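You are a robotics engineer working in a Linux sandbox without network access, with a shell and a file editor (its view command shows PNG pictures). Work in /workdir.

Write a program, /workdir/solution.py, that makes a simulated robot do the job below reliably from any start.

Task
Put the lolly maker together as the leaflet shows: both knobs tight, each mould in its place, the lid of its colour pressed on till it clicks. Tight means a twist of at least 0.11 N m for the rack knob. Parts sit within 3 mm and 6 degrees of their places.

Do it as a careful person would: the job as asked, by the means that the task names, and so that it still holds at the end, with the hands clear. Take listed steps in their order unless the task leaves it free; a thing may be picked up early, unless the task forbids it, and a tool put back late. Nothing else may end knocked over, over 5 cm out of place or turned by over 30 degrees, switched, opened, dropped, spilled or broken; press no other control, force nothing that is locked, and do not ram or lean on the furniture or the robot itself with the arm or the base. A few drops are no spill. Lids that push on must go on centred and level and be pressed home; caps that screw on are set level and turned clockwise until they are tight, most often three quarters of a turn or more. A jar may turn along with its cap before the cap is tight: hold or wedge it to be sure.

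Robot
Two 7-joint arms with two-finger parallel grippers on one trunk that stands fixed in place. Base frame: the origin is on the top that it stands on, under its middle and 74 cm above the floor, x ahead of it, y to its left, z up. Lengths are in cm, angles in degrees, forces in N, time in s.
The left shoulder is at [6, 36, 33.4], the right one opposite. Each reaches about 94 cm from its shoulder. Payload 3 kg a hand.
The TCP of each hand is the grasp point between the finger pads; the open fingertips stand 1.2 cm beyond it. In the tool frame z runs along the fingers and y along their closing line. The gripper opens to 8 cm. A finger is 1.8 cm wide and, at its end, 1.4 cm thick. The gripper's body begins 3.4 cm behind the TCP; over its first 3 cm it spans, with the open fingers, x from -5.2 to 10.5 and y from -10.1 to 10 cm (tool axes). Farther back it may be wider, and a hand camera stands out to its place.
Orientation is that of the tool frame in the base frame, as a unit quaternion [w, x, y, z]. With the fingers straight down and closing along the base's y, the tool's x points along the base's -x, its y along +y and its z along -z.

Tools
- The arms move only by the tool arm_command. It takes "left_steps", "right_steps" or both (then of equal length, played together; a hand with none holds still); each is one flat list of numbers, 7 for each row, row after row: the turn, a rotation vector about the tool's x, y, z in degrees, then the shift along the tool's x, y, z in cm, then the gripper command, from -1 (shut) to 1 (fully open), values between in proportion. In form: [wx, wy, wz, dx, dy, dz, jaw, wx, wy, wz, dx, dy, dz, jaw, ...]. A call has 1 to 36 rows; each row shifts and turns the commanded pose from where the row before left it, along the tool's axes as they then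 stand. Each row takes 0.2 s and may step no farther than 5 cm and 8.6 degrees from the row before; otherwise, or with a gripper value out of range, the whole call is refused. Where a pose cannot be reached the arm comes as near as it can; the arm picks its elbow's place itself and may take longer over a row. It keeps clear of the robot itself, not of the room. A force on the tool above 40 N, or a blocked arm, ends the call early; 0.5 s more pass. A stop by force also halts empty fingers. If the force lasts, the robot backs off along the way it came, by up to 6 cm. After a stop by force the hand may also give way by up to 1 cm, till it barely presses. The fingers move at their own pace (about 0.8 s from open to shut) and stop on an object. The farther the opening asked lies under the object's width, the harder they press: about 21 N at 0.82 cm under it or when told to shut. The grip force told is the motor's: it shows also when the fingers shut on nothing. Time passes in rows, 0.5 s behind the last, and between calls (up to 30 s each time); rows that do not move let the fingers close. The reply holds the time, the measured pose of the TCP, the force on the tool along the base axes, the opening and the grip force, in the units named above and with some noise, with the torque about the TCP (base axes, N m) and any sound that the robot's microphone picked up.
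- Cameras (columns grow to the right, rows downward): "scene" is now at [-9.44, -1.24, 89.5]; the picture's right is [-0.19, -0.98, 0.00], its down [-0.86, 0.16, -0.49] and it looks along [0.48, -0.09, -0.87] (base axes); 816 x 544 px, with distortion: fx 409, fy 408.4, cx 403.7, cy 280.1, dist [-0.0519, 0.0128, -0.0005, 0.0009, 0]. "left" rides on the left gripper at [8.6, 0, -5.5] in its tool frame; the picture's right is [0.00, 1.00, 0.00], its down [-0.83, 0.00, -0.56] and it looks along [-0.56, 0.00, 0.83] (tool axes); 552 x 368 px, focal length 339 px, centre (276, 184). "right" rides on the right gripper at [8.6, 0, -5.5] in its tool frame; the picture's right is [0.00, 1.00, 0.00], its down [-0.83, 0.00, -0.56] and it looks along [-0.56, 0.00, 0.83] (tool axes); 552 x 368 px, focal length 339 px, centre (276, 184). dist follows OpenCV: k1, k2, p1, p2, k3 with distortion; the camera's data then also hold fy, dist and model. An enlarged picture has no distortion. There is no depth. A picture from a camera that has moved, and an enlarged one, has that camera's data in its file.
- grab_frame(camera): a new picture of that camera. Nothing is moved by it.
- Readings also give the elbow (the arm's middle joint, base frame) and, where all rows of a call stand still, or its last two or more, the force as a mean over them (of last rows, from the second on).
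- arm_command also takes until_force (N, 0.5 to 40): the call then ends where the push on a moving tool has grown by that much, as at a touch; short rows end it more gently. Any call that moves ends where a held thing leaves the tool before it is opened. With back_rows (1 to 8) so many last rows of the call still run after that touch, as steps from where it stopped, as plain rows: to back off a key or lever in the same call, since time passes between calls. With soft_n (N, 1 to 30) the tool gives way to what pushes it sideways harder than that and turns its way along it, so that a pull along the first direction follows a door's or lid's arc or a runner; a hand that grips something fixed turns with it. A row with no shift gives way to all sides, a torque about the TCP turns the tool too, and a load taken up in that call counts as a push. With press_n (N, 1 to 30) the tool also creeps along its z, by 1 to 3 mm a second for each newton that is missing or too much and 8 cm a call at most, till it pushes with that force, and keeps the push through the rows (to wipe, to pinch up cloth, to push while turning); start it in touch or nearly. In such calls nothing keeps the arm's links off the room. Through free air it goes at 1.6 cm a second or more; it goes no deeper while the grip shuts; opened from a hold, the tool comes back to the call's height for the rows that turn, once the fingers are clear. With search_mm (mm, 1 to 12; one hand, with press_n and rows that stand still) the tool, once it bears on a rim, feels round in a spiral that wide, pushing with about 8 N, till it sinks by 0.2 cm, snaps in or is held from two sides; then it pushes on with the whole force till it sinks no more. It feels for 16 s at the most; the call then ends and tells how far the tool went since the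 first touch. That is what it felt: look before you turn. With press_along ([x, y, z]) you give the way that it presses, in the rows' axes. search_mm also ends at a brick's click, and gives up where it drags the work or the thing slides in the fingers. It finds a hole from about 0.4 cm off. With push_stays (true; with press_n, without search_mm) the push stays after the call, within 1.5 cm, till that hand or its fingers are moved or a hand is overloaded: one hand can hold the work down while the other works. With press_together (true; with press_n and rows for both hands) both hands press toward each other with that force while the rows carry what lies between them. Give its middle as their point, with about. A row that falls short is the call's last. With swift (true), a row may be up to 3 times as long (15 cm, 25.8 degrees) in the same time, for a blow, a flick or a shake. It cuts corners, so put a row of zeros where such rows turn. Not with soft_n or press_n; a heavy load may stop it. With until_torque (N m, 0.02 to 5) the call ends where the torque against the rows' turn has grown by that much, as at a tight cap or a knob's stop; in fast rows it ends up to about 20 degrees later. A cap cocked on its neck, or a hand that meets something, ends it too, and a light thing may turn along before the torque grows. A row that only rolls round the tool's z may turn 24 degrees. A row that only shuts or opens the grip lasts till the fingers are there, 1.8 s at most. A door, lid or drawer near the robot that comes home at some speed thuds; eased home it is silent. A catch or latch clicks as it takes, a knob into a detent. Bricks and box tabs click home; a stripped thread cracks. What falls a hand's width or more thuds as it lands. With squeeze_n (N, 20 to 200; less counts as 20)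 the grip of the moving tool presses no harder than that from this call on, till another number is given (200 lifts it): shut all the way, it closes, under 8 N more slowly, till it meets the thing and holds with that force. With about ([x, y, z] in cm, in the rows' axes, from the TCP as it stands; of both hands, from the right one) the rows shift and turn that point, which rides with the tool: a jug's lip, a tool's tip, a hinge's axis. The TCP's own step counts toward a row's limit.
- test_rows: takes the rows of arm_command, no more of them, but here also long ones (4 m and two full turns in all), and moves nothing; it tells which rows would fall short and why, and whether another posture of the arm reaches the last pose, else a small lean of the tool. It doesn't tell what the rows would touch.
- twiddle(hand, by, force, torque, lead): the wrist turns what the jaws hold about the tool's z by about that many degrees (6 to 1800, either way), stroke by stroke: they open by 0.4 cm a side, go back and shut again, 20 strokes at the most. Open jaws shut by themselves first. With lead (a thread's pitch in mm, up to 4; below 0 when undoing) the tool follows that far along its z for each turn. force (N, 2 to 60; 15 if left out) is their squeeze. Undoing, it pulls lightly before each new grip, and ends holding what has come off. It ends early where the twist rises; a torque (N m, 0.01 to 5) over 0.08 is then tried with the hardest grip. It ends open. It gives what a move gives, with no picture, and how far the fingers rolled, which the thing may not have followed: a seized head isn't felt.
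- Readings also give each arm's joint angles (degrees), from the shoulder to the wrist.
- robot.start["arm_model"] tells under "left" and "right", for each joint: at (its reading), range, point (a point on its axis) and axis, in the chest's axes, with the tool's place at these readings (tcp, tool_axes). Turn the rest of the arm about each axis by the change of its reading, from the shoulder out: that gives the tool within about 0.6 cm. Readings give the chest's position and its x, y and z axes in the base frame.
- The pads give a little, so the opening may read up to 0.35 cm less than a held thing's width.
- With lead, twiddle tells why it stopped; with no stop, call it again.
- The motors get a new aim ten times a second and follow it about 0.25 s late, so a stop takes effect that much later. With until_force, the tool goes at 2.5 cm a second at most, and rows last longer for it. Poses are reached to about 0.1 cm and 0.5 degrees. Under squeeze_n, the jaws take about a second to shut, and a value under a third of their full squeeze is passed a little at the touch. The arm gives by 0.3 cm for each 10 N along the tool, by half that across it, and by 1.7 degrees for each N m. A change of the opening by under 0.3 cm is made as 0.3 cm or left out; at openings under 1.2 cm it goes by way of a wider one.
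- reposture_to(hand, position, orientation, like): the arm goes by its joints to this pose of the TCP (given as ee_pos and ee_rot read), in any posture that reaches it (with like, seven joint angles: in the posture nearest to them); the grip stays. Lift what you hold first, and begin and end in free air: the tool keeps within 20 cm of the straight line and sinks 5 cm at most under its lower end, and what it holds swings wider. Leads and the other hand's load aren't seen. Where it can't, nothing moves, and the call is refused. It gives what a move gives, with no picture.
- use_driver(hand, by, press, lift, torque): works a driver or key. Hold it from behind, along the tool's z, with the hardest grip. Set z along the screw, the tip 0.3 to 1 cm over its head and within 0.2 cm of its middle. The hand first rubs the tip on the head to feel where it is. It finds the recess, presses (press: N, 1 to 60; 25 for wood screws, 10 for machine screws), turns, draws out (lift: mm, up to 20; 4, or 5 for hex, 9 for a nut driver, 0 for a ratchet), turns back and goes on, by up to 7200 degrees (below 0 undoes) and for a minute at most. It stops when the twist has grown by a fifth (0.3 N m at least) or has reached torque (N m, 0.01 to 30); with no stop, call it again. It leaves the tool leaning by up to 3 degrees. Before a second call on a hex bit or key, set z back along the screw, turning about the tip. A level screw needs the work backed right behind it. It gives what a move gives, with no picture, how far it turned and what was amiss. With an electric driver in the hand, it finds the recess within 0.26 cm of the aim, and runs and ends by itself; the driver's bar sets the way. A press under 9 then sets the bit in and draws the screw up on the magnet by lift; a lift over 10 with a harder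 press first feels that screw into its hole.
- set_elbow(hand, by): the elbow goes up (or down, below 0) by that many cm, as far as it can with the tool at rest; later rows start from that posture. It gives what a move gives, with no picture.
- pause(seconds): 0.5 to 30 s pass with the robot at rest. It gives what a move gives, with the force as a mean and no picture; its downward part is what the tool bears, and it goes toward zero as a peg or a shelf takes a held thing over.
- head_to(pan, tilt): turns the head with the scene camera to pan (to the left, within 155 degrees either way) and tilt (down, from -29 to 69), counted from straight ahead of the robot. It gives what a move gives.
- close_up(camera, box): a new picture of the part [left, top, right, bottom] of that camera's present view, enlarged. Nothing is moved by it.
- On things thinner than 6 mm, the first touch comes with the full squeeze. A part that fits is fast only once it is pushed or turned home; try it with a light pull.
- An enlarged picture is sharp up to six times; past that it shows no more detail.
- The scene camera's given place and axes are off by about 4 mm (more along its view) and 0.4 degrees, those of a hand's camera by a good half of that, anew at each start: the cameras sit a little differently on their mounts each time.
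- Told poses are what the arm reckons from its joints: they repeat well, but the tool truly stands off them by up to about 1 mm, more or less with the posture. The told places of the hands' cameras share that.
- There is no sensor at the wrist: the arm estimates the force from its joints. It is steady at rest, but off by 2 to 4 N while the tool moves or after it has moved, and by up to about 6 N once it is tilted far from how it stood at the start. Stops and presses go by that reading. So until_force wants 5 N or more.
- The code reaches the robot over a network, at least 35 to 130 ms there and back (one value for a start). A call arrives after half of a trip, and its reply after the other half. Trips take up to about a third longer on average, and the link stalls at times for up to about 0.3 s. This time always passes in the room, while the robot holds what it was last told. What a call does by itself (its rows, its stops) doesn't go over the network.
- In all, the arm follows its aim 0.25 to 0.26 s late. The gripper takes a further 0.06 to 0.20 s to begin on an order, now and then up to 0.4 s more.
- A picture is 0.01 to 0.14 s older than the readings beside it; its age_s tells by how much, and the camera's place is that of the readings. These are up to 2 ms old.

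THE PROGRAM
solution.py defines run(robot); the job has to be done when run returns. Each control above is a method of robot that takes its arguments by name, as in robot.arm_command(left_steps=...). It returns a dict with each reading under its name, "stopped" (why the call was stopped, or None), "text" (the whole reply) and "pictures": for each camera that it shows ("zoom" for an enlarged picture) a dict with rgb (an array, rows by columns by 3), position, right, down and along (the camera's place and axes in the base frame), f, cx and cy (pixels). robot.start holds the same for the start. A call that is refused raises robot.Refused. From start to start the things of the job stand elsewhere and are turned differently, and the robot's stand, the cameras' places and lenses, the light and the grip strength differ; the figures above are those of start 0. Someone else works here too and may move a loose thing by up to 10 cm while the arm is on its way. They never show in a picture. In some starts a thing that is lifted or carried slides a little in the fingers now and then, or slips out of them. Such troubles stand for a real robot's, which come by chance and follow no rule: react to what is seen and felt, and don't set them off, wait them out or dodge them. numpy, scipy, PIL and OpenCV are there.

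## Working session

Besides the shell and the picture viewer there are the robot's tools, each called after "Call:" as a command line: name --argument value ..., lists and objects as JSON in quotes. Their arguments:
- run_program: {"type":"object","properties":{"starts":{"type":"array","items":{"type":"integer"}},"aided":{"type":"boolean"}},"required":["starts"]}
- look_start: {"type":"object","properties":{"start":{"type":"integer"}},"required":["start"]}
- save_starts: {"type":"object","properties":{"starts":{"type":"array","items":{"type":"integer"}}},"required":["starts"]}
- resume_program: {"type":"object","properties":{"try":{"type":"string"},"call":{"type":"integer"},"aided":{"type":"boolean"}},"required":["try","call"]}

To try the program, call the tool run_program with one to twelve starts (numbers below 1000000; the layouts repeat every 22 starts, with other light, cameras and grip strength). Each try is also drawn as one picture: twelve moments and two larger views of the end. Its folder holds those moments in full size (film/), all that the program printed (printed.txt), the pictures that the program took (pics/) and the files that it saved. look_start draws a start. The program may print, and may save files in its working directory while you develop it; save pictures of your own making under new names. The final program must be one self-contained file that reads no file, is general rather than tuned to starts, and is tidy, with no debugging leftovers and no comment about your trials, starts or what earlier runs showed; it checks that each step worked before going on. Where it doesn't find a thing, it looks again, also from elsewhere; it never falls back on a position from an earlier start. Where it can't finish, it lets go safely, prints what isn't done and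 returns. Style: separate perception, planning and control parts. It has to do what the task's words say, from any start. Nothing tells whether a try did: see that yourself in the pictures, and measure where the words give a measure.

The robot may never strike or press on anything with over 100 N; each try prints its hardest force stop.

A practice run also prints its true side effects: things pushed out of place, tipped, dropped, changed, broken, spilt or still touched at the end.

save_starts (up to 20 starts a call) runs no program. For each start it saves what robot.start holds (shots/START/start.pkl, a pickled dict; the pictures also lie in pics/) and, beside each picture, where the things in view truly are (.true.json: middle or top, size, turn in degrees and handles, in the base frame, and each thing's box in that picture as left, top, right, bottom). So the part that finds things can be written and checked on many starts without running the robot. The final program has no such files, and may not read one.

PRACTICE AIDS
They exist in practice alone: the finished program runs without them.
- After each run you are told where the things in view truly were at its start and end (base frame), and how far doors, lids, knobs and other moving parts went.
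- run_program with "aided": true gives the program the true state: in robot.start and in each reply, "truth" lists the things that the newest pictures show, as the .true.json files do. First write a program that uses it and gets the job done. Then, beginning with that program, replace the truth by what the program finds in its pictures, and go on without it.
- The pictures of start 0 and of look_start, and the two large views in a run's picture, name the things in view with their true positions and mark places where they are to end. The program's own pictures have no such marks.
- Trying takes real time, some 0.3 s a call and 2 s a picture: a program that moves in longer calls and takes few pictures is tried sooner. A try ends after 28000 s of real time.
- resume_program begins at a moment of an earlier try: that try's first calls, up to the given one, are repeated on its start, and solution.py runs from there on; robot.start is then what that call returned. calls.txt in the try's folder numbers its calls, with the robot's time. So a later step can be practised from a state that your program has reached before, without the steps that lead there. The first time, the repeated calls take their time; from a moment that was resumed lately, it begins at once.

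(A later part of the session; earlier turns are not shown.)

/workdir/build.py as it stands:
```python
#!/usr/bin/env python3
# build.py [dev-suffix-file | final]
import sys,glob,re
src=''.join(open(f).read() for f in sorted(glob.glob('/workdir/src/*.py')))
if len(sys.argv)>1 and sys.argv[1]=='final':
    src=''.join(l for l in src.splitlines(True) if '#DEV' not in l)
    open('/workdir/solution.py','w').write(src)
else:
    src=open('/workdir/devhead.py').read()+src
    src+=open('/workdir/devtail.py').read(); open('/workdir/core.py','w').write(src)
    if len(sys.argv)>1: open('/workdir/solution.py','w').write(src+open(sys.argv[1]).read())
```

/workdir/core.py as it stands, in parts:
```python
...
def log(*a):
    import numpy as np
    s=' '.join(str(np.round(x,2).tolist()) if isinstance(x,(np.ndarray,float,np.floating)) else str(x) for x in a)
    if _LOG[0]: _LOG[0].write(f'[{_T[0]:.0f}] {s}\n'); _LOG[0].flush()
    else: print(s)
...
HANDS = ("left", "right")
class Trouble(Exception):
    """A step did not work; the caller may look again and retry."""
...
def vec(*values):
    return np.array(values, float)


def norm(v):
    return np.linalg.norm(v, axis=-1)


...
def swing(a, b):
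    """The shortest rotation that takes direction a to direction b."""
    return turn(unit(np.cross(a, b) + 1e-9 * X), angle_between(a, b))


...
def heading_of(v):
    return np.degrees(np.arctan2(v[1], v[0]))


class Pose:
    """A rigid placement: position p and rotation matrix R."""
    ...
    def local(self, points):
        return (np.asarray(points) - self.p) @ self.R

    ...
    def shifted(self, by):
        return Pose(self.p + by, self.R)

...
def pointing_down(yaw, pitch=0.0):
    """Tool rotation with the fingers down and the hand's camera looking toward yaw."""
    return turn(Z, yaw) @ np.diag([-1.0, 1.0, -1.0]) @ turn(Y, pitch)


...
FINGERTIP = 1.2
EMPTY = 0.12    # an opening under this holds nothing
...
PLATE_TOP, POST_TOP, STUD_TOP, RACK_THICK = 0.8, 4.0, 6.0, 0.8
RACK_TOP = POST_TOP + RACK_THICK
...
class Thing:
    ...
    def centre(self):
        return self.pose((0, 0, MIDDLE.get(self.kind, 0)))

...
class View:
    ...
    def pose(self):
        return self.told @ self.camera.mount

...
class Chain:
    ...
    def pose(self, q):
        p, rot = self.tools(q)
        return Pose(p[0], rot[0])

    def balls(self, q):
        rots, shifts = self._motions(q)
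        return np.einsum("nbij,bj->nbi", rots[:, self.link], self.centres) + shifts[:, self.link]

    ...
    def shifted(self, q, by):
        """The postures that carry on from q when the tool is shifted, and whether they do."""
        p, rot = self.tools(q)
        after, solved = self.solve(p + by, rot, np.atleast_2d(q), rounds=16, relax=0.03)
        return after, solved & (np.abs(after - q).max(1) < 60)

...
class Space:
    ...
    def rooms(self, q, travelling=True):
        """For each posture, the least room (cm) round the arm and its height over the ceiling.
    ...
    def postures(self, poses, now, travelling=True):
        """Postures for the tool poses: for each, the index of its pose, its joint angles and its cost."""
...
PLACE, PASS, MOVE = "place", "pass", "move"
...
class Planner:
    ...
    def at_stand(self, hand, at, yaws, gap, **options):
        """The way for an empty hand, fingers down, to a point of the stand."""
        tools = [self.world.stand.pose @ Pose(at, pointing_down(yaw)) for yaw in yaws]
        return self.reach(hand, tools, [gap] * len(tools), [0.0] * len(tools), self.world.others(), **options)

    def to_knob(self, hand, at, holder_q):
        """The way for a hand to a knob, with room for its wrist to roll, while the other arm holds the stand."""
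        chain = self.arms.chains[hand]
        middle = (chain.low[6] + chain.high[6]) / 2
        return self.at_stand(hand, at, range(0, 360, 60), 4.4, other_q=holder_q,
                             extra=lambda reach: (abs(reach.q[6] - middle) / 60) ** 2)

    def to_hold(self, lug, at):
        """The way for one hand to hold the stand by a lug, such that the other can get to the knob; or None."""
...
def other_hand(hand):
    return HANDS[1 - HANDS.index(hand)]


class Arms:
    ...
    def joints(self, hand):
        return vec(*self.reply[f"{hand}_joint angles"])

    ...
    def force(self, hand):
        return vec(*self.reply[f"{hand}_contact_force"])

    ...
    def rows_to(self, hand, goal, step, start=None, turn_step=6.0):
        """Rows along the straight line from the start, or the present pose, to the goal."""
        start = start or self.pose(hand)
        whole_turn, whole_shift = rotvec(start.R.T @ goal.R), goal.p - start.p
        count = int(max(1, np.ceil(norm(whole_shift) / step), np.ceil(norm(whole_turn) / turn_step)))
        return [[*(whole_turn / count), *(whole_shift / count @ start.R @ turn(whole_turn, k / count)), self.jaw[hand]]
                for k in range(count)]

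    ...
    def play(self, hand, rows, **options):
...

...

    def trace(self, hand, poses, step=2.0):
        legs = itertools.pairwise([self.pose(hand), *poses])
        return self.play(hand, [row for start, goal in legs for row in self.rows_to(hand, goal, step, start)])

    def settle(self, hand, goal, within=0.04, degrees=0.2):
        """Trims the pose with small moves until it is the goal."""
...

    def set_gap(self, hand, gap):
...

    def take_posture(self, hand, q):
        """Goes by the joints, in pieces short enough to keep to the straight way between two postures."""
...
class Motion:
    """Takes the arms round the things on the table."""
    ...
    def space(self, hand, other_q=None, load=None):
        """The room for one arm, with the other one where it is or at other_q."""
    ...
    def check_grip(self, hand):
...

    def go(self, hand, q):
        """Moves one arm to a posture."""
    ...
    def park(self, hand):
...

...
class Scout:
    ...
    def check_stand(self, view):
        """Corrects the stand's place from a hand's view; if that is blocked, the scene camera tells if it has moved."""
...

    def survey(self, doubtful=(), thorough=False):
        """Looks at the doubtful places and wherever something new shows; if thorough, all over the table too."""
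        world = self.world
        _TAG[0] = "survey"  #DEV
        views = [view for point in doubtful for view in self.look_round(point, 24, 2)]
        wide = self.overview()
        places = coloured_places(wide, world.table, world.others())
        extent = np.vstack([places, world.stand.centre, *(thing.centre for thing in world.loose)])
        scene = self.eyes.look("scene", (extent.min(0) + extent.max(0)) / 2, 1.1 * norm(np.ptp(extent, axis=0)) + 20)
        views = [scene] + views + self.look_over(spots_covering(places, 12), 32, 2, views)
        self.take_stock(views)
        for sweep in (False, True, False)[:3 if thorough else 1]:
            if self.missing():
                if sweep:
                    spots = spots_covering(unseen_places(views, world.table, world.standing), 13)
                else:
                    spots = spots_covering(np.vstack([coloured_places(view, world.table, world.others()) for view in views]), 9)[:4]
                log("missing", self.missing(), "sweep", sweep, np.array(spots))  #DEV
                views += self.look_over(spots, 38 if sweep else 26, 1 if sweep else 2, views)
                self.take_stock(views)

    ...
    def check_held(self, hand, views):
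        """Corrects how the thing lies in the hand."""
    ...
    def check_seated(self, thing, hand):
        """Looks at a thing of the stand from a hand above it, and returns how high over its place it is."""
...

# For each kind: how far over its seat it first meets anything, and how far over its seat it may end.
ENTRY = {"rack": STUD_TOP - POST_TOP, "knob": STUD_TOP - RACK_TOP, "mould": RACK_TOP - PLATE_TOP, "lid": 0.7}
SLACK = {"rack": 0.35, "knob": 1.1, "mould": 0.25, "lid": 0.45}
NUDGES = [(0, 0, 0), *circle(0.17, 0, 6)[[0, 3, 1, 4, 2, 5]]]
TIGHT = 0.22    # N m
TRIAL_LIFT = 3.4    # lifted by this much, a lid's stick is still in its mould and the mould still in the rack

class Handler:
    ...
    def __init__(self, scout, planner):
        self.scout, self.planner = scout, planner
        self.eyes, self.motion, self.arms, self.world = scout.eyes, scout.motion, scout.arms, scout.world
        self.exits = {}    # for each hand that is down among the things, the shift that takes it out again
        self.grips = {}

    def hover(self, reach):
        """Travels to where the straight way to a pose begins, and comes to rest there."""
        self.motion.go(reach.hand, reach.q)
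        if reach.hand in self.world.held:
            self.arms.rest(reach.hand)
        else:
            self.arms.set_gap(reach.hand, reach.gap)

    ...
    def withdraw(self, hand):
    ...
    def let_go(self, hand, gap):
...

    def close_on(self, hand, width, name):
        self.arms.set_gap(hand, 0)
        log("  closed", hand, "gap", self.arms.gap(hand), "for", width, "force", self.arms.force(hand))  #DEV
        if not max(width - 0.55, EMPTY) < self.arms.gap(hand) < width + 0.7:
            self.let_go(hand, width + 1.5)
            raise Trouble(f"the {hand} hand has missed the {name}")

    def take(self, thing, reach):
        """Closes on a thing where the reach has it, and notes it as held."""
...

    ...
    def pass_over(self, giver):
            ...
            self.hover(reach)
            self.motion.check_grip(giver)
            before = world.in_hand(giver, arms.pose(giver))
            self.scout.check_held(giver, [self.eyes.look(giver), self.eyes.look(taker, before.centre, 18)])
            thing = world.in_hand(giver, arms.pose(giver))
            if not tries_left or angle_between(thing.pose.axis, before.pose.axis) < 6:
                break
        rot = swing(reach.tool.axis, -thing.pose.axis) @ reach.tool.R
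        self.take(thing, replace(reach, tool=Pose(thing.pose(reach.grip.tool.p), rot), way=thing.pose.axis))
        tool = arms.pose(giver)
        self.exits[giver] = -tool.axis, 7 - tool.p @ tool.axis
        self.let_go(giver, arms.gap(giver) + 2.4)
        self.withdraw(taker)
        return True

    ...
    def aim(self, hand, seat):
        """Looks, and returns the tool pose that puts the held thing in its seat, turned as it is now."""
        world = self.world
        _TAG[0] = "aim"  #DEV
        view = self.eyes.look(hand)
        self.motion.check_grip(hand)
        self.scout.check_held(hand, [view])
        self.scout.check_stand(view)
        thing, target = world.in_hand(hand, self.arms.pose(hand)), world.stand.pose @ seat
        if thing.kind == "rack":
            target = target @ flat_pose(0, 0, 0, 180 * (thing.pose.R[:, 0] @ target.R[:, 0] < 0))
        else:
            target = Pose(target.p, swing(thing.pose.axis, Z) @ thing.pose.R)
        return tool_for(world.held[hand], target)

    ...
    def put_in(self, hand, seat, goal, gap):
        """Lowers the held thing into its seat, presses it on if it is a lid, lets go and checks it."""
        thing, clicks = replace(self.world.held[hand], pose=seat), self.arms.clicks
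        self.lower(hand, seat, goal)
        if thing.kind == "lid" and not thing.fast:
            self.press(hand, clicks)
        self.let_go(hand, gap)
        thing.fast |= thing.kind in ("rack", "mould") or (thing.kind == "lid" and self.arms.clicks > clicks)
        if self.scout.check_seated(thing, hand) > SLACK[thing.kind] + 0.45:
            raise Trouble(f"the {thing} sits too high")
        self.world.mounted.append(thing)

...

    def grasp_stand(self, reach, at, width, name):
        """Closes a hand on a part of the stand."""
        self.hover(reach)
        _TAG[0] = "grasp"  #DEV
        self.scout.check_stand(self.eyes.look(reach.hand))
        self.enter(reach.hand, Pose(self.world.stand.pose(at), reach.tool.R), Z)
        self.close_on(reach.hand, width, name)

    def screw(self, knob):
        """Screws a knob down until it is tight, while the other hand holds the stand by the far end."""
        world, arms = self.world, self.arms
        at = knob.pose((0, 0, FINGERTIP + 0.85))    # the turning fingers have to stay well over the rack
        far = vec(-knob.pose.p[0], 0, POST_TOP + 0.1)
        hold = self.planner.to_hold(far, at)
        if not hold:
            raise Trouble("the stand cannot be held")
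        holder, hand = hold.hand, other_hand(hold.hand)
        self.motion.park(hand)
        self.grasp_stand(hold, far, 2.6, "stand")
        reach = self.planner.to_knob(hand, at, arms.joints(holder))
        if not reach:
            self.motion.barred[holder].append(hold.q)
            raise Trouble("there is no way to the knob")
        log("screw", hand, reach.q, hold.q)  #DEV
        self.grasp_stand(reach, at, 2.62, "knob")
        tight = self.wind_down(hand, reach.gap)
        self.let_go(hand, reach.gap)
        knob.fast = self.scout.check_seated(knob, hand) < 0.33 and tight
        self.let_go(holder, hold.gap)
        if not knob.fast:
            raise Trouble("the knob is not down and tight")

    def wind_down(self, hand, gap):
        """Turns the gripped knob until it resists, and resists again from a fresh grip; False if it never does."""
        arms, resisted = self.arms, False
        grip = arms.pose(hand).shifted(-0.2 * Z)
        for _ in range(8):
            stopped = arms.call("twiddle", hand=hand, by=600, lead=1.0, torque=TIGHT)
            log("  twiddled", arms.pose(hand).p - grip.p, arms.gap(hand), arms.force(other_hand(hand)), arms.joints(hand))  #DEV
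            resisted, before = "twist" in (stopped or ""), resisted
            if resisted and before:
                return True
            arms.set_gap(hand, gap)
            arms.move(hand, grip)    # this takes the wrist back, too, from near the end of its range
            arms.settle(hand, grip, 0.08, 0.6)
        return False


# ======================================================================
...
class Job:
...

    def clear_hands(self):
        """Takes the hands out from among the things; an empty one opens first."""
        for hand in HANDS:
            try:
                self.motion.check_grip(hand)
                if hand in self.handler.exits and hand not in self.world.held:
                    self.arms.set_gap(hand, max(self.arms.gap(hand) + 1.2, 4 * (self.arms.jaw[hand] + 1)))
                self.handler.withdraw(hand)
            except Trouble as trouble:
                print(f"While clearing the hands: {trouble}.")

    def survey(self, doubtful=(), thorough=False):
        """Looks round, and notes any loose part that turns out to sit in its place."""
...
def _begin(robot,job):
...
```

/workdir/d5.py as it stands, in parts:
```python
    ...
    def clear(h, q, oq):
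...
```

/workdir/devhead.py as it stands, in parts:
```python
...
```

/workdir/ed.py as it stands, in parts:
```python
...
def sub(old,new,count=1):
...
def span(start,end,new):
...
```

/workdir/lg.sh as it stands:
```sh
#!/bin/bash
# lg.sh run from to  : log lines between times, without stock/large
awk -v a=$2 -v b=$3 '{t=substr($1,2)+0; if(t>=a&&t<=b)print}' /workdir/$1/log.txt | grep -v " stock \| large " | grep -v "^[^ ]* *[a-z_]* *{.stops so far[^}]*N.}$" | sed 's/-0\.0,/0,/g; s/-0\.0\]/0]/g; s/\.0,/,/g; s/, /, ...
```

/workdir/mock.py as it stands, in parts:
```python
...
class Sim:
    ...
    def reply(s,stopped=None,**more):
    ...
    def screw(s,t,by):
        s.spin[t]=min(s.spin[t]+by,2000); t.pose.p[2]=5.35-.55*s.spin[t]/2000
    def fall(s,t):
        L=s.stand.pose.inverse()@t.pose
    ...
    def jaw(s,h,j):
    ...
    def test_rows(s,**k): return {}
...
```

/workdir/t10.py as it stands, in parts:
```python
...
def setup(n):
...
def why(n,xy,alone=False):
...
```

```bash
cd /workdir && sed -n 150,303p src/10_views.py
```

```text
            z0, r0, z1, r1 = solid.ends
            radius = 0.93 * max(r0, r1)
            solid = Box(solid.pose @ Pose((0, 0, (z0 + z1) / 2)), (radius, radius, (z1 - z0) / 2))
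        start = solid.pose.local(points)
        way = unit(solid.pose.local(eye) - start) + 1e-9
        a, b = (-solid.half - start) / way, (solid.half - start) / way
        hidden |= np.maximum(np.minimum(a, b).max(1), ahead) < np.maximum(a, b).min(1)
    return hidden


class Hull:
    """The convex outline of some corners as an eye sees it."""

    def __init__(self, eye, corners):
        rays = unit(corners - eye)
        flat = rays @ axis_pose(eye, rays.mean(0)).R
        order = cv2.convexHull((flat[:, :2] / np.maximum(flat[:, 2:], 0.02)).astype(np.float32), returnPoints=False)[:, 0]
        ring = np.append(order, order[0])
        self.eye, self.corners = eye, corners[ring]
        self.normals = unit(np.cross(rays[ring[1:]], rays[ring[:-1]]))
        self.along = np.append(0, np.cumsum(norm(np.diff(self.corners, axis=0))))

    def points(self, spacing):
        at = np.arange(spacing / 2, max(self.along[-1], spacing), spacing)
        edge = (np.searchsorted(self.along, at) - 1).clip(0, len(self.normals) - 1)
        return np.stack([np.interp(at, self.along, c) for c in self.corners.T], 1), self.normals[edge]

    def holds(self, points):
        return ((points - self.eye) @ self.normals.T < 0).all(1)


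def plate_corners():
    radius = 1.8
    return np.vstack([circle(radius, PLATE_TOP, 32, (x * (12.5 - radius), y * (5.8 - radius)))
                      for x in (-1, 1) for y in (-1, 1)])


FIGURES = {kind: [solid.corners() for solid in solids] for kind, solids in SOLIDS.items()}
FIGURES.update(stand=[plate_corners()], leaflet=FIGURES["leaflet"][:2], knob=[np.vstack(FIGURES["knob"])],
               tray=[Box(Pose((0, 0, TRAY_TOP)), (*(TRAY_HALF - TRAY_RIM), 0)).corners()])
OPENINGS = {"rack": [(circle(BORE, 0.12, 32, at), circle(BORE, RACK_THICK - 0.12, 32, at)) for at in SEATS]}


def outline(thing, view):
    """Points on the thing's silhouette, and the outward directions there in the picture."""
    eye, pixel = view.pose, 1 / view.scale(thing.centre)
    hulls = [Hull(eye.p, thing.pose(corners)) for corners in FIGURES[thing.kind]]
    spacing = max(2.5 * pixel, 0.12, hulls[0].along[-1] / 200)
    found = []
    for hull in hulls:
        points, normals = hull.points(spacing)
        keep = ~np.any([other.holds(points + 1.5 * pixel * normals) for other in hulls], 0)
        found.append((points[keep], normals[keep]))
    for rims in OPENINGS.get(thing.kind, ()):
        for rim, facing in itertools.permutations([Hull(eye.p, thing.pose(corners)) for corners in rims]):
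            points, normals = rim.points(spacing)
            keep = facing.holds(points)
            found.append((points[keep], -normals[keep]))
    points, normals = map(np.vstack, zip(*found))
    return points, unit(normals @ eye.R[:, :2])


def find_edges(view, material, uv, normals, reach):
    """How far along each normal the material really ends (pixels), and whether it does."""
    step = max(0.75, reach / 12)
    count = int(reach / step) + 4
    offsets = (np.arange(-count, count) + 0.5) * step
    profile = sample(view.maps[material], uv[:, None] + offsets[:, None] * normals[:, None])
    total = np.pad(np.cumsum(profile, 1), ((0, 0), (1, 0)))
    fall = np.minimum((2 * total[:, 3:-3] - total[:, :-6] - total[:, 6:]) / 3, 1.5)
    places = np.arange(3 - count, count - 2) * step
    best = (fall * (1 - 0.45 * np.abs(places) / reach)).argmax(1)
    near = places[best][:, None] + np.arange(-3, 4) * 0.7
    change = norm(np.diff(sample(view.rgb, uv[:, None] + near[..., None] * normals[:, None]), axis=1)) ** 3 + 1e-12
    return (change * (near[:, 1:] - 0.35)).sum(1) / change.sum(1), fall[np.arange(len(uv)), best] > 0.35


@dataclass
class Fit:
    thing: Thing
    support: float
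    seen: float

    @property
    def good(self):
        return self.support > 0.6 and self.seen > 0.2

    @property
    def sureness(self):
        return self.support * min(self.seen / 0.15, 1)


FREE, LEVEL, RESTING = (3, 3, 3, 40, 40, 40), (3, 3, 1, 0.01, 0.01, 40), (3, 3, 0.02, 0.01, 0.01, 40)
MATERIAL = {"stand": "bright", "tray": "grey", "leaflet": "paper", "holders": "wood"}


def fit(thing, views, freedom=FREE, reaches=(0.8, 0.5, 0.3, 0.2, 0.12), around=(), attached=(), learn=None,
        axes=np.eye(3)):
    """Moves a model until its outline lies on the edges in the views.

    freedom is the doubt about its start (cm along, degrees about the axes). The things around
    may hide it; attached things, given in its frame, move with it. Each view may be off by its
    camera's slack; with learn, that camera's place on its mount is solved for as well.
    """
    first = thing
    askew = [learn.slack if learn else 1.0] * 3
    doubt = np.concatenate([freedom[:3], np.radians(freedom[3:]), askew, np.radians(askew),
                            np.repeat([0.03 if learn else view.camera.slack for view in views], 2)])
    frame = block_diag(axes, axes, np.eye(len(doubt) - 6))
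    prior, state, support, seen = frame @ np.diag(doubt ** -2.0) @ frame.T, np.zeros(len(doubt)), 0.0, 0.0
    around = [(other.colour, other.solids) for other in around]
    for reach in reaches:
        rows, misses, scales, counts = [], [], [], np.zeros(2)
        pieces = [thing, *(other.at(thing.pose @ other.pose) for other in attached)]
        for (k, view), piece in itertools.product(enumerate(views), pieces):
            points, normals = outline(piece, view)
            material = MATERIAL.get(piece.kind, piece.colour)
            scale, eye = view.scale(thing.centre), view.pose
            uv = view.project(points) + state[12 + 2 * k:14 + 2 * k] * scale
            visible = view.shows(uv)
            for colour, solids in around + [(other.colour, other.solids) for other in pieces if other is not piece]:
                visible &= ~hidden_by(solids, points, eye.p, -15 if colour == material else 0.25)
            counts += visible.sum(), len(points)
            if not visible.any():
                continue
            offset, found = find_edges(view, material, uv[visible], normals[visible], max(2.5, reach * scale))
            points, normals = points[visible][found], normals[visible][found]
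            q = eye.local(points)
            slope = view.f / q[:, 2:] * np.column_stack([normals, -(normals * q[:, :2]).sum(1) / q[:, 2]])
            row = np.zeros((len(q), len(state)))
            row[:, :3] = slope @ eye.R.T
            row[:, 3:6] = np.cross(points - thing.centre, row[:, :3])
            if view.camera is learn:
                row[:, 6:12] = -np.hstack([slope, np.cross(q, slope)])
            row[:, 12 + 2 * k:14 + 2 * k] = normals * scale
            rows.append(row)
            misses.append(offset[found])
            scales.append(np.full(len(q), scale))
        if sum(map(len, rows)) < 8:
            return Fit(first, 0.0, counts[0] / max(counts[1], 1))
        rows, misses, scales = np.vstack(rows), np.concatenate(misses), np.concatenate(scales)
        step = np.zeros(len(state))
        for width in (0.6, 0.3, 0.2):
            tolerance = np.maximum(0.8, width * reach * scales)
            weight = 1 / (1 + ((misses - rows @ step) / tolerance) ** 2) ** 2 / (2 * tolerance) ** 2
            step = np.linalg.solve(rows.T @ (weight[:, None] * rows) + prior, rows.T @ (weight * misses) - prior @ state)
        state += step
        spin = turn(step[3:6], np.degrees(1))
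        thing = thing.at(Pose(thing.centre + step[:3] + spin @ (thing.pose.p - thing.centre), spin @ thing.pose.R))
        if learn:
            learn.mount = learn.mount @ Pose(step[6:9], turn(step[9:12], np.degrees(1)))
        support = (np.abs(misses - rows @ step) < np.maximum(1.3, 0.085 * scales)).sum() / counts[0]
        seen = counts[0] / counts[1]
    return Fit(thing, support, seen)
```

```bash
cd /workdir && cat > e1.py <<'EOF'
from ed import *
span('# For each kind: how far over its seat it first meets','NUDGES =','''# For each kind: how far over its seat it first meets anything, may be let go, and may be seen to sit afterwards.
ENTRY = {"rack": STUD_TOP - POST_TOP, "knob": STUD_TOP - RACK_TOP, "mould": RACK_TOP - PLATE_TOP, "lid": 0.7}
SLACK = {"rack": 0.35, "knob": 1.1, "mould": 0.25, "lid": 0.45}
HIGHEST = {"rack": 0.6, "knob": 1.5, "mould": 0.45, "lid": 0.9}
''')
sub('TIGHT = 0.22    # N m\n','''KNOB_WIDTH, KNOB_FLUTE, THREAD_PITCH = 2.62, 0.18, 0.1    # across its corners, and how much less across its flats
STROKE, STROKE_PARTS, MOST_STROKES = 280, 5, 12
''')
sub('> SLACK[thing.kind] + 0.45:','> HIGHEST[thing.kind]:')
sub('''        self.grips = {}

''','''        self.grips, self.openings = {}, {}

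''')
sub('''        self.motion.go(reach.hand, reach.q)
        if reach.hand in self.world.held:
''','''        self.motion.go(reach.hand, reach.q)
        self.openings[reach.hand] = reach.gap
        if reach.hand in self.world.held:
''')
sub('''    def close_on(self, hand, width, name):
        self.arms.set_gap(hand, 0)
        log("  closed", hand, "gap", self.arms.gap(hand), "for", width, "force", self.arms.force(hand))  #DEV
        if not max(width - 0.55, EMPTY) < self.arms.gap(hand) < width + 0.7:
            self.let_go(hand, width + 1.5)
            raise Trouble(f"the {hand} hand has missed the {name}")
''','''    def clear(self, hand):
        """Takes a hand out from among the things; an empty one opens first."""
        self.motion.check_grip(hand)
        if hand in self.exits and hand not in self.world.held:
            self.arms.set_gap(hand, self.openings[hand])
        self.withdraw(hand)

    def close_on(self, hand, width, thing):
        """Shuts the fingers on a thing; a part of the stand that turns out not to be there is forgotten."""
        self.arms.set_gap(hand, 0)
        gap = self.arms.gap(hand)
        log("  closed", hand, "gap", gap, "for", width, "force", self.arms.force(hand))  #DEV
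        if gap < width / 2 and thing in self.world.mounted:
            self.world.mounted.remove(thing)
        if not max(width - 0.55, EMPTY) < gap < width + 0.7:
            self.clear(hand)
            raise Trouble(f"the {hand} hand has missed the {thing}")
''')
span('    def clear_hands(self):','    def survey(self, doubtful=(), thorough=False):\n        """Looks round, and notes','''    def clear_hands(self):
        for hand in HANDS:
            try:
                self.handler.clear(hand)
            except Trouble as trouble:
                print(f"While clearing the hands: {trouble}.")

''')
sub('''        self.scout.check_held(hand, [view])
        self.scout.check_stand(view)
''','''        self.scout.check_stand(view)
        self.scout.check_held(hand, [view])
''')
sub('''        self.take(thing, replace(reach, tool=Pose(thing.pose(reach.grip.tool.p), rot), way=thing.pose.axis))
''','''        self.grips[giver] = replace(self.grips[giver], use=MOVE)    # should the other hand miss it, it is put down
        self.take(thing, replace(reach, tool=Pose(thing.pose(reach.grip.tool.p), rot), way=thing.pose.axis))
''')
sub('def grasp_stand(self, reach, at, width, name):','def grasp_stand(self, reach, at, width, thing):')
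sub('self.close_on(reach.hand, width, name)','self.close_on(reach.hand, width, thing)')
span('    def screw(self, knob):',None,'''    def screw(self, knob):
        """Screws a knob down until it is tight, while the other hand holds the stand by the far end."""
        world, arms = self.world, self.arms
        at = knob.pose((0, 0, FINGERTIP + 0.65))    # the turning fingers have to stay well over the rack
        far = vec(-knob.pose.p[0], 0, POST_TOP + 0.55)
        hold = self.planner.to_hold(far, at)
        if not hold:
            raise Trouble("the stand cannot be held")
        holder, hand = hold.hand, other_hand(hold.hand)
        self.motion.park(hand)
        self.grasp_stand(hold, far, KNOB_WIDTH, world.stand)
        reach = self.planner.to_knob(hand, at, arms.joints(holder))
        if not reach:
            self.motion.barred[holder].append(hold.q)
            raise Trouble("there is no way to the knob")
        log("screw", hand, reach.q, hold.q)  #DEV
        self.grasp_stand(reach, at, KNOB_WIDTH, knob)
        tight = self.wind_down(hand, knob)
        self.let_go(hand, reach.gap)
        knob.fast = abs(self.scout.check_seated(knob, hand)) < 0.3 and tight
        self.let_go(holder, hold.gap)
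        if not knob.fast:
            raise Trouble("the knob is not down and tight")

    def wind_down(self, hand, knob):
        """Turns the gripped knob, stroke by stroke, until it stands still in the turning fingers; False if it never does.

        The wrist feels twist too coarsely to tell when it is tight. But when the knob's corners
        prise the shut fingers apart, the twist on it is well over what is asked for.
        """
        arms, middle, prised = self.arms, self.arms.pose(hand).p, 0
        for _ in range(MOST_STROKES):
            arms.set_gap(hand, KNOB_WIDTH + 1.3)
            arms.roll(hand, -arms.rolled(hand) - STROKE / 2)
            tool = arms.pose(hand)
            arms.settle(hand, Pose(middle, swing(tool.axis, -Z) @ tool.R), 0.08, 0.6)
            self.close_on(hand, KNOB_WIDTH, knob)
            least = arms.gap(hand)
            for _ in range(STROKE_PARTS):
                stopped = arms.roll(hand, STROKE / STROKE_PARTS, THREAD_PITCH)
                log("    rolled", arms.gap(hand), arms.pose(hand).p - middle, arms.force(hand), arms.force(other_hand(hand)), arms.reply[hand + "_torque"][2], arms.joints(hand).round())  #DEV
                if arms.gap(hand) > least + KNOB_FLUTE / 2:
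                    prised, least = prised + 1, np.inf
                least = min(least, arms.gap(hand))
                if prised == 2:
                    return True
                if stopped:
                    break
        return False
''')
sub('''    def trace(self, hand, poses''','''    def rolled(self, hand):
        """How far the wrist has rolled, about the tool's z, from the middle of its range."""
        chain = self.chains[hand]
        return (self.joints(hand) - (chain.low + chain.high) / 2)[6] * np.sign(chain.axes[6] @ chain.tool.axis)

    def roll(self, hand, degrees, pitch=0.0):
        """Turns the tool about its z, and advances it as on a thread of that pitch."""
        count = int(abs(degrees) / 23) + 1
        return self.play(hand, [[0, 0, degrees / count, 0, 0, pitch * degrees / count / 360, self.jaw[hand]]] * count)

    def trace(self, hand, poses''')
sub('''        return self.at_stand(hand, at, range(0, 360, 60), 4.4, other_q=holder_q,''','''        return self.at_stand(hand, at, range(0, 360, 60), 4.4, other_q=holder_q,''')
EOF
python e1.py && grep -n "0.2 \* Z\|TIGHT" src/*; grep -n "rolled\b" runs/028_start97/log.txt | head -3; grep -n "sign" runs/028_start*/log.txt
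```

```text
188:[671]     twiddle STOP the twist at the wrist rose to the torque asked for {'fingers rolled': 556.0, 'strokes': 5}
192:[706]     twiddle STOP the twist at the wrist rose to the torque asked for {'fingers rolled': 204.0, 'strokes': 4}
196:[742]     twiddle STOP the twist at the wrist rose to the torque asked for {'fingers rolled': 204.0, 'strokes': 4}
runs/028_start47/log.txt:82:[303] sign 1.0
runs/028_start47/log.txt:252:[842] sign -1.0
runs/028_start88/log.txt:84:[308] sign 1.0
runs/028_start88/log.txt:228:[845] sign -1.0
runs/028_start97/log.txt:82:[328] sign 1.0
runs/028_start97/log.txt:324:[1018] sign -1.0
runs/028_start99/log.txt:102:[341] sign 1.0
runs/028_start99/log.txt:190:[756] sign -1.0
```

```bash
cd /workdir && python - <<'EOF'
from ed import *
sub('''    def roll(self, hand, degrees, pitch=0.0):
        """Turns the tool about its z, and advances it as on a thread of that pitch."""
        count = int(abs(degrees) / 23) + 1
        return self.play(hand, [[0, 0, degrees / count, 0, 0, pitch * degrees / count / 360, self.jaw[hand]]] * count)
''','''    def roll(self, hand, degrees):
        count = int(abs(degrees) / 23) + 1
        return self.play(hand, [[0, 0, degrees / count, 0, 0, 0, self.jaw[hand]]] * count)
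''')
sub(', THREAD_PITCH)',')')
sub('KNOB_WIDTH, KNOB_FLUTE, THREAD_PITCH = 2.62, 0.18, 0.1 ','KNOB_WIDTH, KNOB_FLUTE = 2.62, 0.18 ')
s=open('mock.py').read()
s=s.replace("""        s.spin[t]=min(s.spin[t]+by,2000); t.pose.p[2]=5.35-.55*s.spin[t]/2000
""","""        over=s.spin[t]+by-2000; s.spin[t]=min(s.spin[t]+by,2000); t.pose.p[2]=5.35-.55*s.spin[t]/2000
        if over>0:
            s.over=getattr(s,'over',0)+over
            for h in s.held:
                if s.held[h][0] is t: s.gap[h]=2.64*np.cos(np.radians(22.5-abs((s.over+22.5)%45-22.5)))
""")
open('mock.py','w').write(s)
EOF
./build.py d0.py && python - <<'EOF'
from t10 import *
for n in range(22):
    T,A,W,M,P=setup(n)
    for t in W.loose:
        if norm(t.centre[:2]-(6,-36))<19 or norm(t.centre[:2])<24: print(n,t,t.centre.round(1),'tilt',round(t.pose.tilt),'head',round(heading_of(t.pose.axis)),'d',norm(t.centre[:2]-(6,-36)).round(1))
why(11,(18.5,-38.7)); why(11,(18.5,-38.7),True)
EOF
cat d9.py; ./lg.sh runs/029_start121 900 1500 170 | grep -v "sunk\|STOP row\|stock" | head -70
```

```text
0 green mould [18.2 -7.6  3.3] tilt 0 head 0 d 30.9
3 green mould [ 10.7 -14.1   3.3] tilt 0 head 0 d 22.4
3 green mould [22.  -4.5  3.3] tilt 0 head 0 d 35.3
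3 red mould [ 22.3 -36.5   4.1] tilt 0 head 0 d 16.3
4 green mould [ 19.3 -42.2   1.5] tilt 86 head -175 d 14.7
5 green mould [ 23.4 -41.1   3.3] tilt 0 head 0 d 18.1
5 yellow mould [22.8 -2.4  3.3] tilt 0 head 0 d 37.6
6 green mould [ 18.7 -39.8   3.3] tilt 0 head 0 d 13.3
7 green mould [ 17.9 -42.8   1.5] tilt 86 head -175 d 13.7
9 red mould [ 24.5 -37.2   4.1] tilt 0 head 0 d 18.5
10 green mould [ 24.8 -37.7   4.1] tilt 0 head 0 d 18.9
11 green mould [ 18.5 -38.7   1.5] tilt 86 head -175 d 12.8
12 green mould [ 24.1 -38.8   4.1] tilt 0 head 0 d 18.3
12 red mould [ 22.7 -29.7   4.1] tilt 0 head 0 d 17.8
14 green mould [ 19.5 -38.8   1.5] tilt 86 head -175 d 13.8
15 green mould [11.9 -5.9  3.3] tilt 0 head 0 d 30.7
16 red mould [ 19.9 -33.5   4.1] tilt 0 head 0 d 14.1
19 yellow mould [18.7 -7.8  3.3] tilt 0 head 0 d 30.9
21 green mould [ 19.8 -32.6   4.1] tilt 0 head 0 d 14.2
11 green mould [ 18.5 -38.7   1.5] tilt 86 head -175 494 free 33 [(-72, 3.1), (-58, 3.1), (-58, 3.35), (-45, 3.1), (-45, 3.35), (0.0, 6.6), (58, 3.1), (58, 3.35), (72, 3.1), (85, 3.1)]
   left ik 144 best -72 [ 70.  66.  22.  64. -42.  57. -71.] room -8.6 margin 32.6 hover [inf]
   right ik 12 best 0.0 [ 15.  21. -45. 171.  63.  54. -11.] room -0.2 margin 2.8 hover [inf]
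   pick None
11 green mould [ 18.5 -38.7   1.5] tilt 86 head -175 494 free 46 [(-85, 3.1), (-72, 3.1), (-58, 3.1), (-58, 3.35), (-45, 3.1), (-45, 3.35), (0.0, 6.6), (58, 3.1), (58, 3.35), (72, 3.1), (85, 3.1), (130, 2.8)]
   left ik 198 best 130 [60. 84. 25. 36. 17. 77. 66.] room 0.2 margin 6.0 hover [1.62]
   right ik 34 best 130 [ 54.  25. -43. 167.  26.  44. -25.] room 3.7 margin 7.3 hover [1.74]
   pick ('right', 'pass', 130, 2.8, np.float64(17.1), array([0., 0., 1.]), array([ 48., -29., -61., 170., -28.,  76.,  16.]))
def run(robot):
    job=Job(robot); _begin(robot,job); A=job.arms
    for h in HANDS: A.take_posture(h,Motion.PARKED)
    A.take_posture('right',vec(-16.77,-20.86,57.39,150,-0.58,64.78,-25.8))
    out=[]; n=0
    for (x,y) in ((18.5,-38.7),):
      for yaw in range(0,360,45):
        for pitch in (-45,-20,0,20,45):
            g=Pose((x,y,1.6),pointing_down(yaw,pitch)); h='right'
            p=A.pose(h); up=g.shifted(12*Z)
            rows=A.rows_to(h,up,100,None,100)+A.rows_to(h,g,100,up,100)
            try: r=robot.test_rows(right_steps=[float(v) for row in rows for v in row])
            except robot.Refused as e: print('refused',e); continue
            if n<2: print({k:v for k,v in r.items() if k not in robot.start or k=='text'}); n+=1
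            log(yaw,pitch,r['text'].replace('\n',' | ')[:500])
[903] advance left short [-0.04,-0.03,0.07] force [2.4,-0.5,0.8]
[903] held [0,-0.01,0.05] [0.05,-0.88,0.01] sup 0.99 0.51 1 gap 3.38
[903] stand [-0.02,0.03,0] -0.15 sup 0.84 0.27
[916] stand [-0.01,0,0] 0.13 sup 0.81 0.37
[916] seated red mould [0.03,0,0.14] tilt 0.33 sup 0.63 0.55
[916] STEP the yellow mould at the back middle
[916] pick yellow mould [55.06,-6.49,3.3] tilt 0.0 right place 0 3.35 5.35 cost 3.36 [26.7,20.51,4.32,122.57,-2.51,37,-9.72]
[931] confirm yellow mould [55.06,-6.49,3.3] shift 0.1 sup 1.0 1.0 share 0.87
[931] joint [55.08,-6.49,3.31] tilt 0.0 sup 0.94
[937] advance right short [-0.03,-0.02,-0.04] force [-1,0.1,-1.6]
[938] closed right gap 3.56 for 3.35 force [-1,0.1,-1.6]
[940] held [0,0.01,-0.05] [-0.46,-1.71,-0.01] sup 1.0 0.54 1 gap 3.56
[940] STEP the yellow mould at the back middle
[940] place right [45.82,11.62,6.45] tilt 1.77 4.75 cost 1.39 [21.99,26.25,30.73,108.94,-18.09,51.08,-4.57]
[944] held [0,0.01,0.07] [-0.33,-0.02,-0.01] sup 0.99 0.55 1 gap 3.56
[944] stand [-0.03,0.06,0.0] -0.05 sup 0.87 0.43
[950] advance right short [-0.04,0,-0.02] force [-0.3,0.8,0.2]
[950] held [0,0.01,0.09] [-0.08,-0.59,0.0] sup 0.84 0.56 1 gap 3.56
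[950] stand [-0.01,0.02,0] -0.08 sup 0.75 0.37
[963] stand [0.01,-0.02,0.0] 0.04 sup 0.79 0.46
[963] seated yellow mould [-0.01,-0.04,0.29] tilt 0.38 sup 0.92 0.54
[963] STEP the green mould at the back right
[963] pick green mould [44.39,-15.08,3.3] tilt 0.0 right place 0 3.35 5.35 cost 3.53 [4.68,3.01,23.51,149.53,-2.58,27.73,-17.82]
[971] confirm green mould [44.39,-15.08,3.3] shift 0.04 sup 1.0 1.0 share 0.5
[971] joint [44.35,-15.09,3.31] tilt 0.0 sup 0.9
[977] advance right short [-0.02,0.04,-0.01] force [-1.2,-0.7,-1.9]
[978] closed right gap 3.48 for 3.35 force [-1.1,-0.6,-1.9]
[980] held [0,0,-0.14] [-0.27,-1.63,-0.01] sup 1.0 0.53 1 gap 3.48
[980] STEP the green mould at the back right
[980] place right [51.02,13.71,6.36] tilt 1.65 4.75 cost 1.61 [28.05,33.25,23.29,96,-15.5,55.62,10.63]
[985] held [0,0,0.08] [0.03,0.11,0.01] sup 1.0 0.53 1 gap 3.48
[985] stand [0.08,-0.04,0] 0.07 sup 0.79 0.29
[990] advance right short [0.04,-0.04,0.05] force [-2.4,0.4,-0.6]
[990] held [0,0,0.09] [-0.34,-1.17,-0.01] sup 0.75 0.55 1 gap 3.48
[990] stand [0,0.04,0] -0.25 sup 0.84 0.24
[1003] stand [-0.03,-0.06,0.0] 0.37 sup 0.72 0.32
[1003] seated green mould [-0.04,-0.02,0.24] tilt 0.47 sup 0.8 0.57
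[1003] STEP the green mould at the front left
[1003] TROUBLE there is no grip on any mould for it 
[1010] stand [0,0.05,0] 0.03 sup 0.94 0.64
[1010] mounted 6 loose 9
[1010] STEP the green mould at the front left
[1010] TROUBLE there is no grip on any mould for it 
[1010] stand [0,0.01,0] -0.0 sup 0.94 0.64
[1010] mounted 6 loose 9
[1010] STEP the green mould at the front left
[1010] TROUBLE there is no grip on any mould for it 
[1010] stand [0,0,0] 0.0 sup 0.94 0.64
[1010] mounted 6 loose 9
[1010] STEP the green mould at the front left
[1010] TROUBLE there is no grip on any mould for it 
[1010] stand [0,0,0] 0.01 sup 0.94 0.64
[1010] mounted 6 loose 9
[1010] STEP the green mould at the front left
[1010] TROUBLE there is no grip on any mould for it 
[1010] stand [0,0,0] -0.0 sup 0.94 0.64
[1010] mounted 6 loose 9
[1010] STEP the green mould at the front left
[1010] TROUBLE there is no grip on any mould for it 
[1010] stand [0,0,0] -0.0 sup 0.94 0.64
[1010] mounted 6 loose 9
[1010] STEP the green mould at the front left
[1010] TROUBLE there is no grip on any mould for it 
[1010] stand [0,0,0] -0.01 sup 0.94 0.64
[1010] mounted 6 loose 9
[1010] STEP the green mould at the front left
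[1010] TROUBLE there is no grip on any mould for it 
[1010] stand [0,0,0] 0.01 sup 0.94 0.64
[1010] mounted 6 loose 9
[1010] STEP the green mould at the front left
```

```bash
cd /workdir && grep -n "TROUBLE\|pick \|refused\|STOP.*body\|set down" runs/030_start121/log.txt | sed 's/, /,/g' | cut -c1-230 | sed -n 1,60p; ls shots/11/pics
```

```text
39:[223] pick rack [22.27,-17.36,1.72] tilt 0.0 left place 0 2.68 4.2 cost 4.43 [6.96,31.22,63.66,130.97,-43.2,42.75,-123.48]
58:[258] pick knob [69.09,-0.72,0.76] tilt 0.0 right place 0 2.62 4.82 cost 3.36 [31.42,43.5,-2.83,83.1,2.42,53.46,-19.61]
104:[551] pick knob [81.39,10.65,0.75] tilt 0.0 left place -8 2.62 4.82 cost 3.27 [9.61,55.67,13.7,64.75,-11.66,53.05,-8.0]
150:[833] pick green mould [44.37,-15.08,3.3] tilt 0.0 right place 0 3.35 5.35 cost 3.41 [18.71,2.78,9.73,149.56,-1.01,27.71,30.0]
167:[874] pick red mould [28.39,-35.9,4.1] tilt 0.0 left place -20 3.35 5.35 cost 6.38 [40.01,53.53,39.34,83.08,-17.41,44.11,-57.23]
173:[901] set down left [40.98,-10.08,6.01]
195:[939] pick red mould [29.04,-27.91,4.1] tilt 0.0 left place 0 3.35 5.35 cost 4.75 [34.11,45.99,43.7,94.56,-37.35,55.0,-119.28]
201:[974] set down left [59.07,43.85,5.74]
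223:[1016] pick green mould [18.54,-38.78,1.49] tilt 85.72 right pass 130 2.8 5.0 cost 22.16 [-16.77,-20.86,57.39,167.93,-0.58,64.78,-25.8]
226:[1037]     arm_command STOP stopped in row 7 (right hand): the arm was blocked (arm near the robot's body) 
233:[1042] TROUBLE the right hand is stopped on its way in 
234:[1056]     reposture refused [91.5,63.5,-113.7,156.0,47.9,93.8,-14.3] [100.43,84.49,-101.84,171.21,57.11,108.88,-43.73] reposture_to was refused: it found no way there; nothing moved
237:[1062]     reposture refused [79.5,55.6,-109.5,169.8,54.3,83.6,-52.8] [100.43,84.49,-101.84,171.21,57.11,108.88,-43.73] reposture_to was refused: it found no way there; nothing moved
240:[1067]     reposture refused [103.8,63.3,-118.6,161.9,59.4,109.3,-37.4] [100.43,84.49,-101.84,171.21,57.11,108.88,-43.73] reposture_to was refused: it found no way there; nothing moved
243:[1074]     reposture refused [100.1,65.1,-110.0,157.4,51.4,115.9,-31.4] [100.43,84.49,-101.84,171.21,57.11,108.88,-43.73] reposture_to was refused: it found no way there; nothing moved
246:[1083]     reposture refused [105.0,61.5,-105.2,159.2,56.7,114.7,-52.1] [100.43,84.49,-101.84,171.21,57.11,108.88,-43.73] reposture_to was refused: it found no way there; nothing moved
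249:[1092]     reposture refused [104.8,61.2,-105.0,159.2,56.7,114.8,-52.1] [100.43,84.49,-101.84,171.21,57.11,108.88,-43.73] reposture_to was refused: it found no way there; nothing moved
272:[1104] pick green mould [18.57,-38.73,1.52] tilt 85.23 right pass 130 2.8 5.0 cost 25.15 [-9.87,-17.12,48.85,167.53,-5.51,65.37,-21.55]
275:[1120]     arm_command STOP stopped in row 1 (right hand): the arm was blocked (arm near the robot's body) 
277:[1120]     arm_command STOP stopped in row 2 (right hand): the arm was blocked (arm near the robot's body) 
279:[1120] TROUBLE the right hand is stopped on its way in 
280:[1134]     reposture refused [91.3,63.5,-113.8,156.0,48.1,93.4,-14.6] [100.57,84.32,-101.99,171.19,57.01,108.81,-43.53] reposture_to was refused: it found no way there; nothing moved
283:[1140]     reposture refused [79.6,55.5,-109.8,169.8,54.1,83.9,-52.6] [100.57,84.32,-101.99,171.19,57.01,108.81,-43.53] reposture_to was refused: it found no way there; nothing moved
286:[1145]     reposture refused [103.7,62.9,-118.6,161.5,59.3,109.3,-37.6] [100.57,84.32,-101.99,171.19,57.01,108.81,-43.53] reposture_to was refused: it found no way there; nothing moved
289:[1153]     reposture refused [100.5,65.0,-110.3,157.5,51.2,115.7,-31.6] [100.57,84.32,-101.99,171.19,57.01,108.81,-43.53] reposture_to was refused: it found no way there; nothing moved
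292:[1162]     reposture refused [104.9,61.5,-105.2,159.0,56.3,114.8,-51.8] [100.57,84.32,-101.99,171.19,57.01,108.81,-43.53] reposture_to was refused: it found no way there; nothing moved
295:[1170]     reposture refused [95.3,65.4,-97.2,156.1,43.4,118.6,-39.9] [100.57,84.32,-101.99,171.19,57.01,108.81,-43.53] reposture_to was refused: it found no way there; nothing moved
318:[1181] pick green mould [18.58,-38.7,1.53] tilt 84.6 right pass 130 2.8 5.0 cost 27.93 [-8.27,-15.79,46.93,167.06,-7.01,65.98,-20.19]
321:[1195] TROUBLE there is no grip on the green mould 
322:[1208]     reposture refused [90.6,62.9,-113.8,155.8,48.1,93.5,-14.9] [100.64,84.31,-102.02,171.19,57.01,108.82,-43.45] reposture_to was refused: it found no way there; nothing moved
325:[1213]     reposture refused [79.6,55.4,-109.5,169.6,54.2,83.7,-52.1] [100.64,84.31,-102.02,171.19,57.01,108.82,-43.45] reposture_to was refused: it found no way there; nothing moved
328:[1218]     reposture refused [104.3,62.6,-118.8,161.6,58.8,109.3,-37.1] [100.64,84.31,-102.02,171.19,57.01,108.82,-43.45] reposture_to was refused: it found no way there; nothing moved
331:[1226]     reposture refused [100.2,65.0,-110.3,157.4,51.3,116.0,-31.4] [100.64,84.31,-102.02,171.19,57.01,108.82,-43.45] reposture_to was refused: it found no way there; nothing moved
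334:[1233]     reposture refused [100.4,64.6,-110.2,157.4,50.3,116.0,-30.1] [100.64,84.31,-102.02,171.19,57.01,108.82,-43.45] reposture_to was refused: it found no way there; nothing moved
337:[1239]     reposture refused [90.1,52.4,-92.4,141.0,30.0,131.7,-37.2] [95.37,68.35,-97.21,156.1,43.5,120.26,-40.33] reposture_to was refused: it found no way there; nothing moved
338:[1241]     reposture refused [95.8,62.3,-98.2,156.5,42.2,116.6,-36.7] [100.64,84.31,-102.02,171.19,57.01,108.82,-43.45] reposture_to was refused: it found no way there; nothing moved
361:[1252] TROUBLE there is no grip on any mould for it 
382:[1279] TROUBLE there is no grip on any mould for it 
403:[1304] TROUBLE there is no grip on any mould for it 
424:[1329] TROUBLE there is no grip on any mould for it 
000_left.json
000_left.png
000_left.true.json
000_right.json
000_right.png
000_right.true.json
000_scene.json
000_scene.png
000_scene.true.json
```

View /workdir/shots/11/pics/000_scene.png

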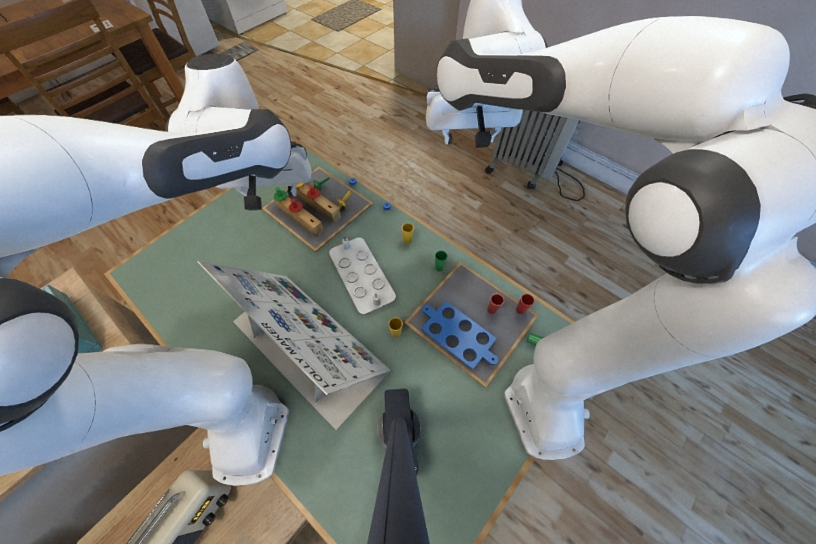

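```bash
cd /workdir && cat > d9.py <<'EOF'
def run(robot):
    job=Job(robot); _begin(robot,job); A=job.arms
    for h in HANDS: A.take_posture(h,Motion.PARKED)
    def ask(h,g):
        up=g.shifted(12*Z); rows=A.rows_to(h,up,100,None,100)+A.rows_to(h,g,100,up,100)
        return robot.test_rows(**{h+'_steps':[float(v) for row in rows for v in row]})['text'].replace('\n',' | ')[27:330]
    for label,q in (('parked',None),('hover',vec(-16.77,-20.86,57.39,167.93,-0.58,64.78,-25.8))):
        if q is not None:
            A.take_posture('right',vec(-16.77,-20.86,57.39,150,-0.58,64.78,-25.8)); A.take_posture('right',q)
        for x in (20.1,20.8,21.5,22.5):
          for yaw,pitch in ((5,44),(5,30),(5,50),(25,44),(-15,44)):
            log(label,x,yaw,pitch,ask('right',Pose((x,-38.55,1.6),pointing_down(yaw,pitch))))
    A.take_posture('right',Motion.PARKED)
    for x in (20.1,21.5):
        for yaw,pitch in ((5,44),(25,44),(45,44),(65,40)): log('left',x,yaw,pitch,ask('left',Pose((x,-38.55,1.6),pointing_down(yaw,pitch))))
EOF
./build.py d9.py; python - <<'EOF'
from t10 import *
T,A,W,M,P=setup(11); W.loose=[]
sp=M.space('right',M.PARKED); ch=sp.chain
q0=vec(-16.77,-20.86,57.39,167.93,-0.58,64.78,-25.8); print(ch.pose(q0).p, ch.pose(q0).R.round(2))
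for x in (20.1,20.8,21.5,22.5):
    g=Pose((x,-38.55,1.6),pointing_down(5,44))
    i,q,c=sp.postures([g],q0,False)
    for qq,cc in zip(q,c):
        b=ch.balls(qq)[0]; w=ch.link>=5; s=ch.link<=2
        D=norm(b[w][:,None]-b[s][None])-ch.radii[w][:,None]-ch.radii[s][None]; k=np.unravel_index(D.argmin(),D.shape)
        print(x,qq.round(),cc.round(1),sp.rooms(qq[None],False)[0].round(1),ch.link[w][k[0]],ch.pose(qq).local(b[w][k[0]]).round(1),ch.link[s][k[1]],b[s][k[1]].round(1))
EOF
```

```text
[ 23.79 -29.82  13.79] [[-0.37 -0.85 -0.36]
 [-0.61  0.52 -0.59]
 [ 0.7   0.   -0.72]]
20.1 [-32.  18.  21. 167. -25.  43.  11.] 2.8 [3.4] 7 [ 8.9  0.  -6.8] 0 [  6.  -36.   10.5]
20.1 [-10.  16.   4. 168. -13.  40.   3.] 2.9 [3.4] 7 [ 8.9  0.  -6.8] 0 [  6.  -36.   10.5]
20.1 [ -5.  16.  -0. 168. -11.  40.   1.] 3.0 [3.4] 7 [ 8.9 -0.  -6.8] 0 [  6.  -36.   10.5]
20.1 [ 54.  25. -43. 167.  27.  43. -26.] 3.1 [3.4] 7 [ 8.9  0.  -6.8] 0 [  6.  -36.   10.5]
20.8 [-32.  18.  21. 166. -24.  43.  10.] 2.5 [4.1] 7 [ 8.9  0.  -6.8] 0 [  6.  -36.   10.5]
20.8 [ -9.  16.   3. 167. -12.  41.   2.] 2.6 [4.1] 7 [ 8.9 -0.  -6.8] 0 [  6.  -36.   10.5]
20.8 [ 53.  25. -42. 166.  26.  44. -25.] 2.7 [4.1] 7 [ 8.9  0.  -6.8] 0 [  6.  -36.   10.5]
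21.5 [-31.  18.  21. 165. -23.  44.  10.] 2.2 [4.8] 7 [ 8.9  0.  -6.8] 0 [  6.  -36.   10.5]
21.5 [ -8.  17.   3. 166. -12.  42.   2.] 2.3 [4.8] 7 [ 8.9 -0.  -6.8] 0 [  6.  -36.   10.5]
21.5 [ 52.  25. -42. 165.  25.  44. -25.] 2.5 [4.8] 7 [ 8.9 -0.  -6.8] 0 [  6.  -36.   10.5]
22.5 [-31.  19.  21. 163. -23.  45.  10.] 2.0 [5.7] 7 [ 8.9  0.  -6.8] 0 [  6.  -36.   10.5]
22.5 [ -7.  17.   2. 164. -11.  43.   1.] 2.0 [5.7] 7 [ 8.9 -0.  -6.8] 0 [  6.  -36.   10.5]
22.5 [ 50.  26. -41. 163.  24.  45. -24.] 2.2 [5.7] 7 [ 8.9 -0.  -6.8] 0 [  6.  -36.   10.5]
```

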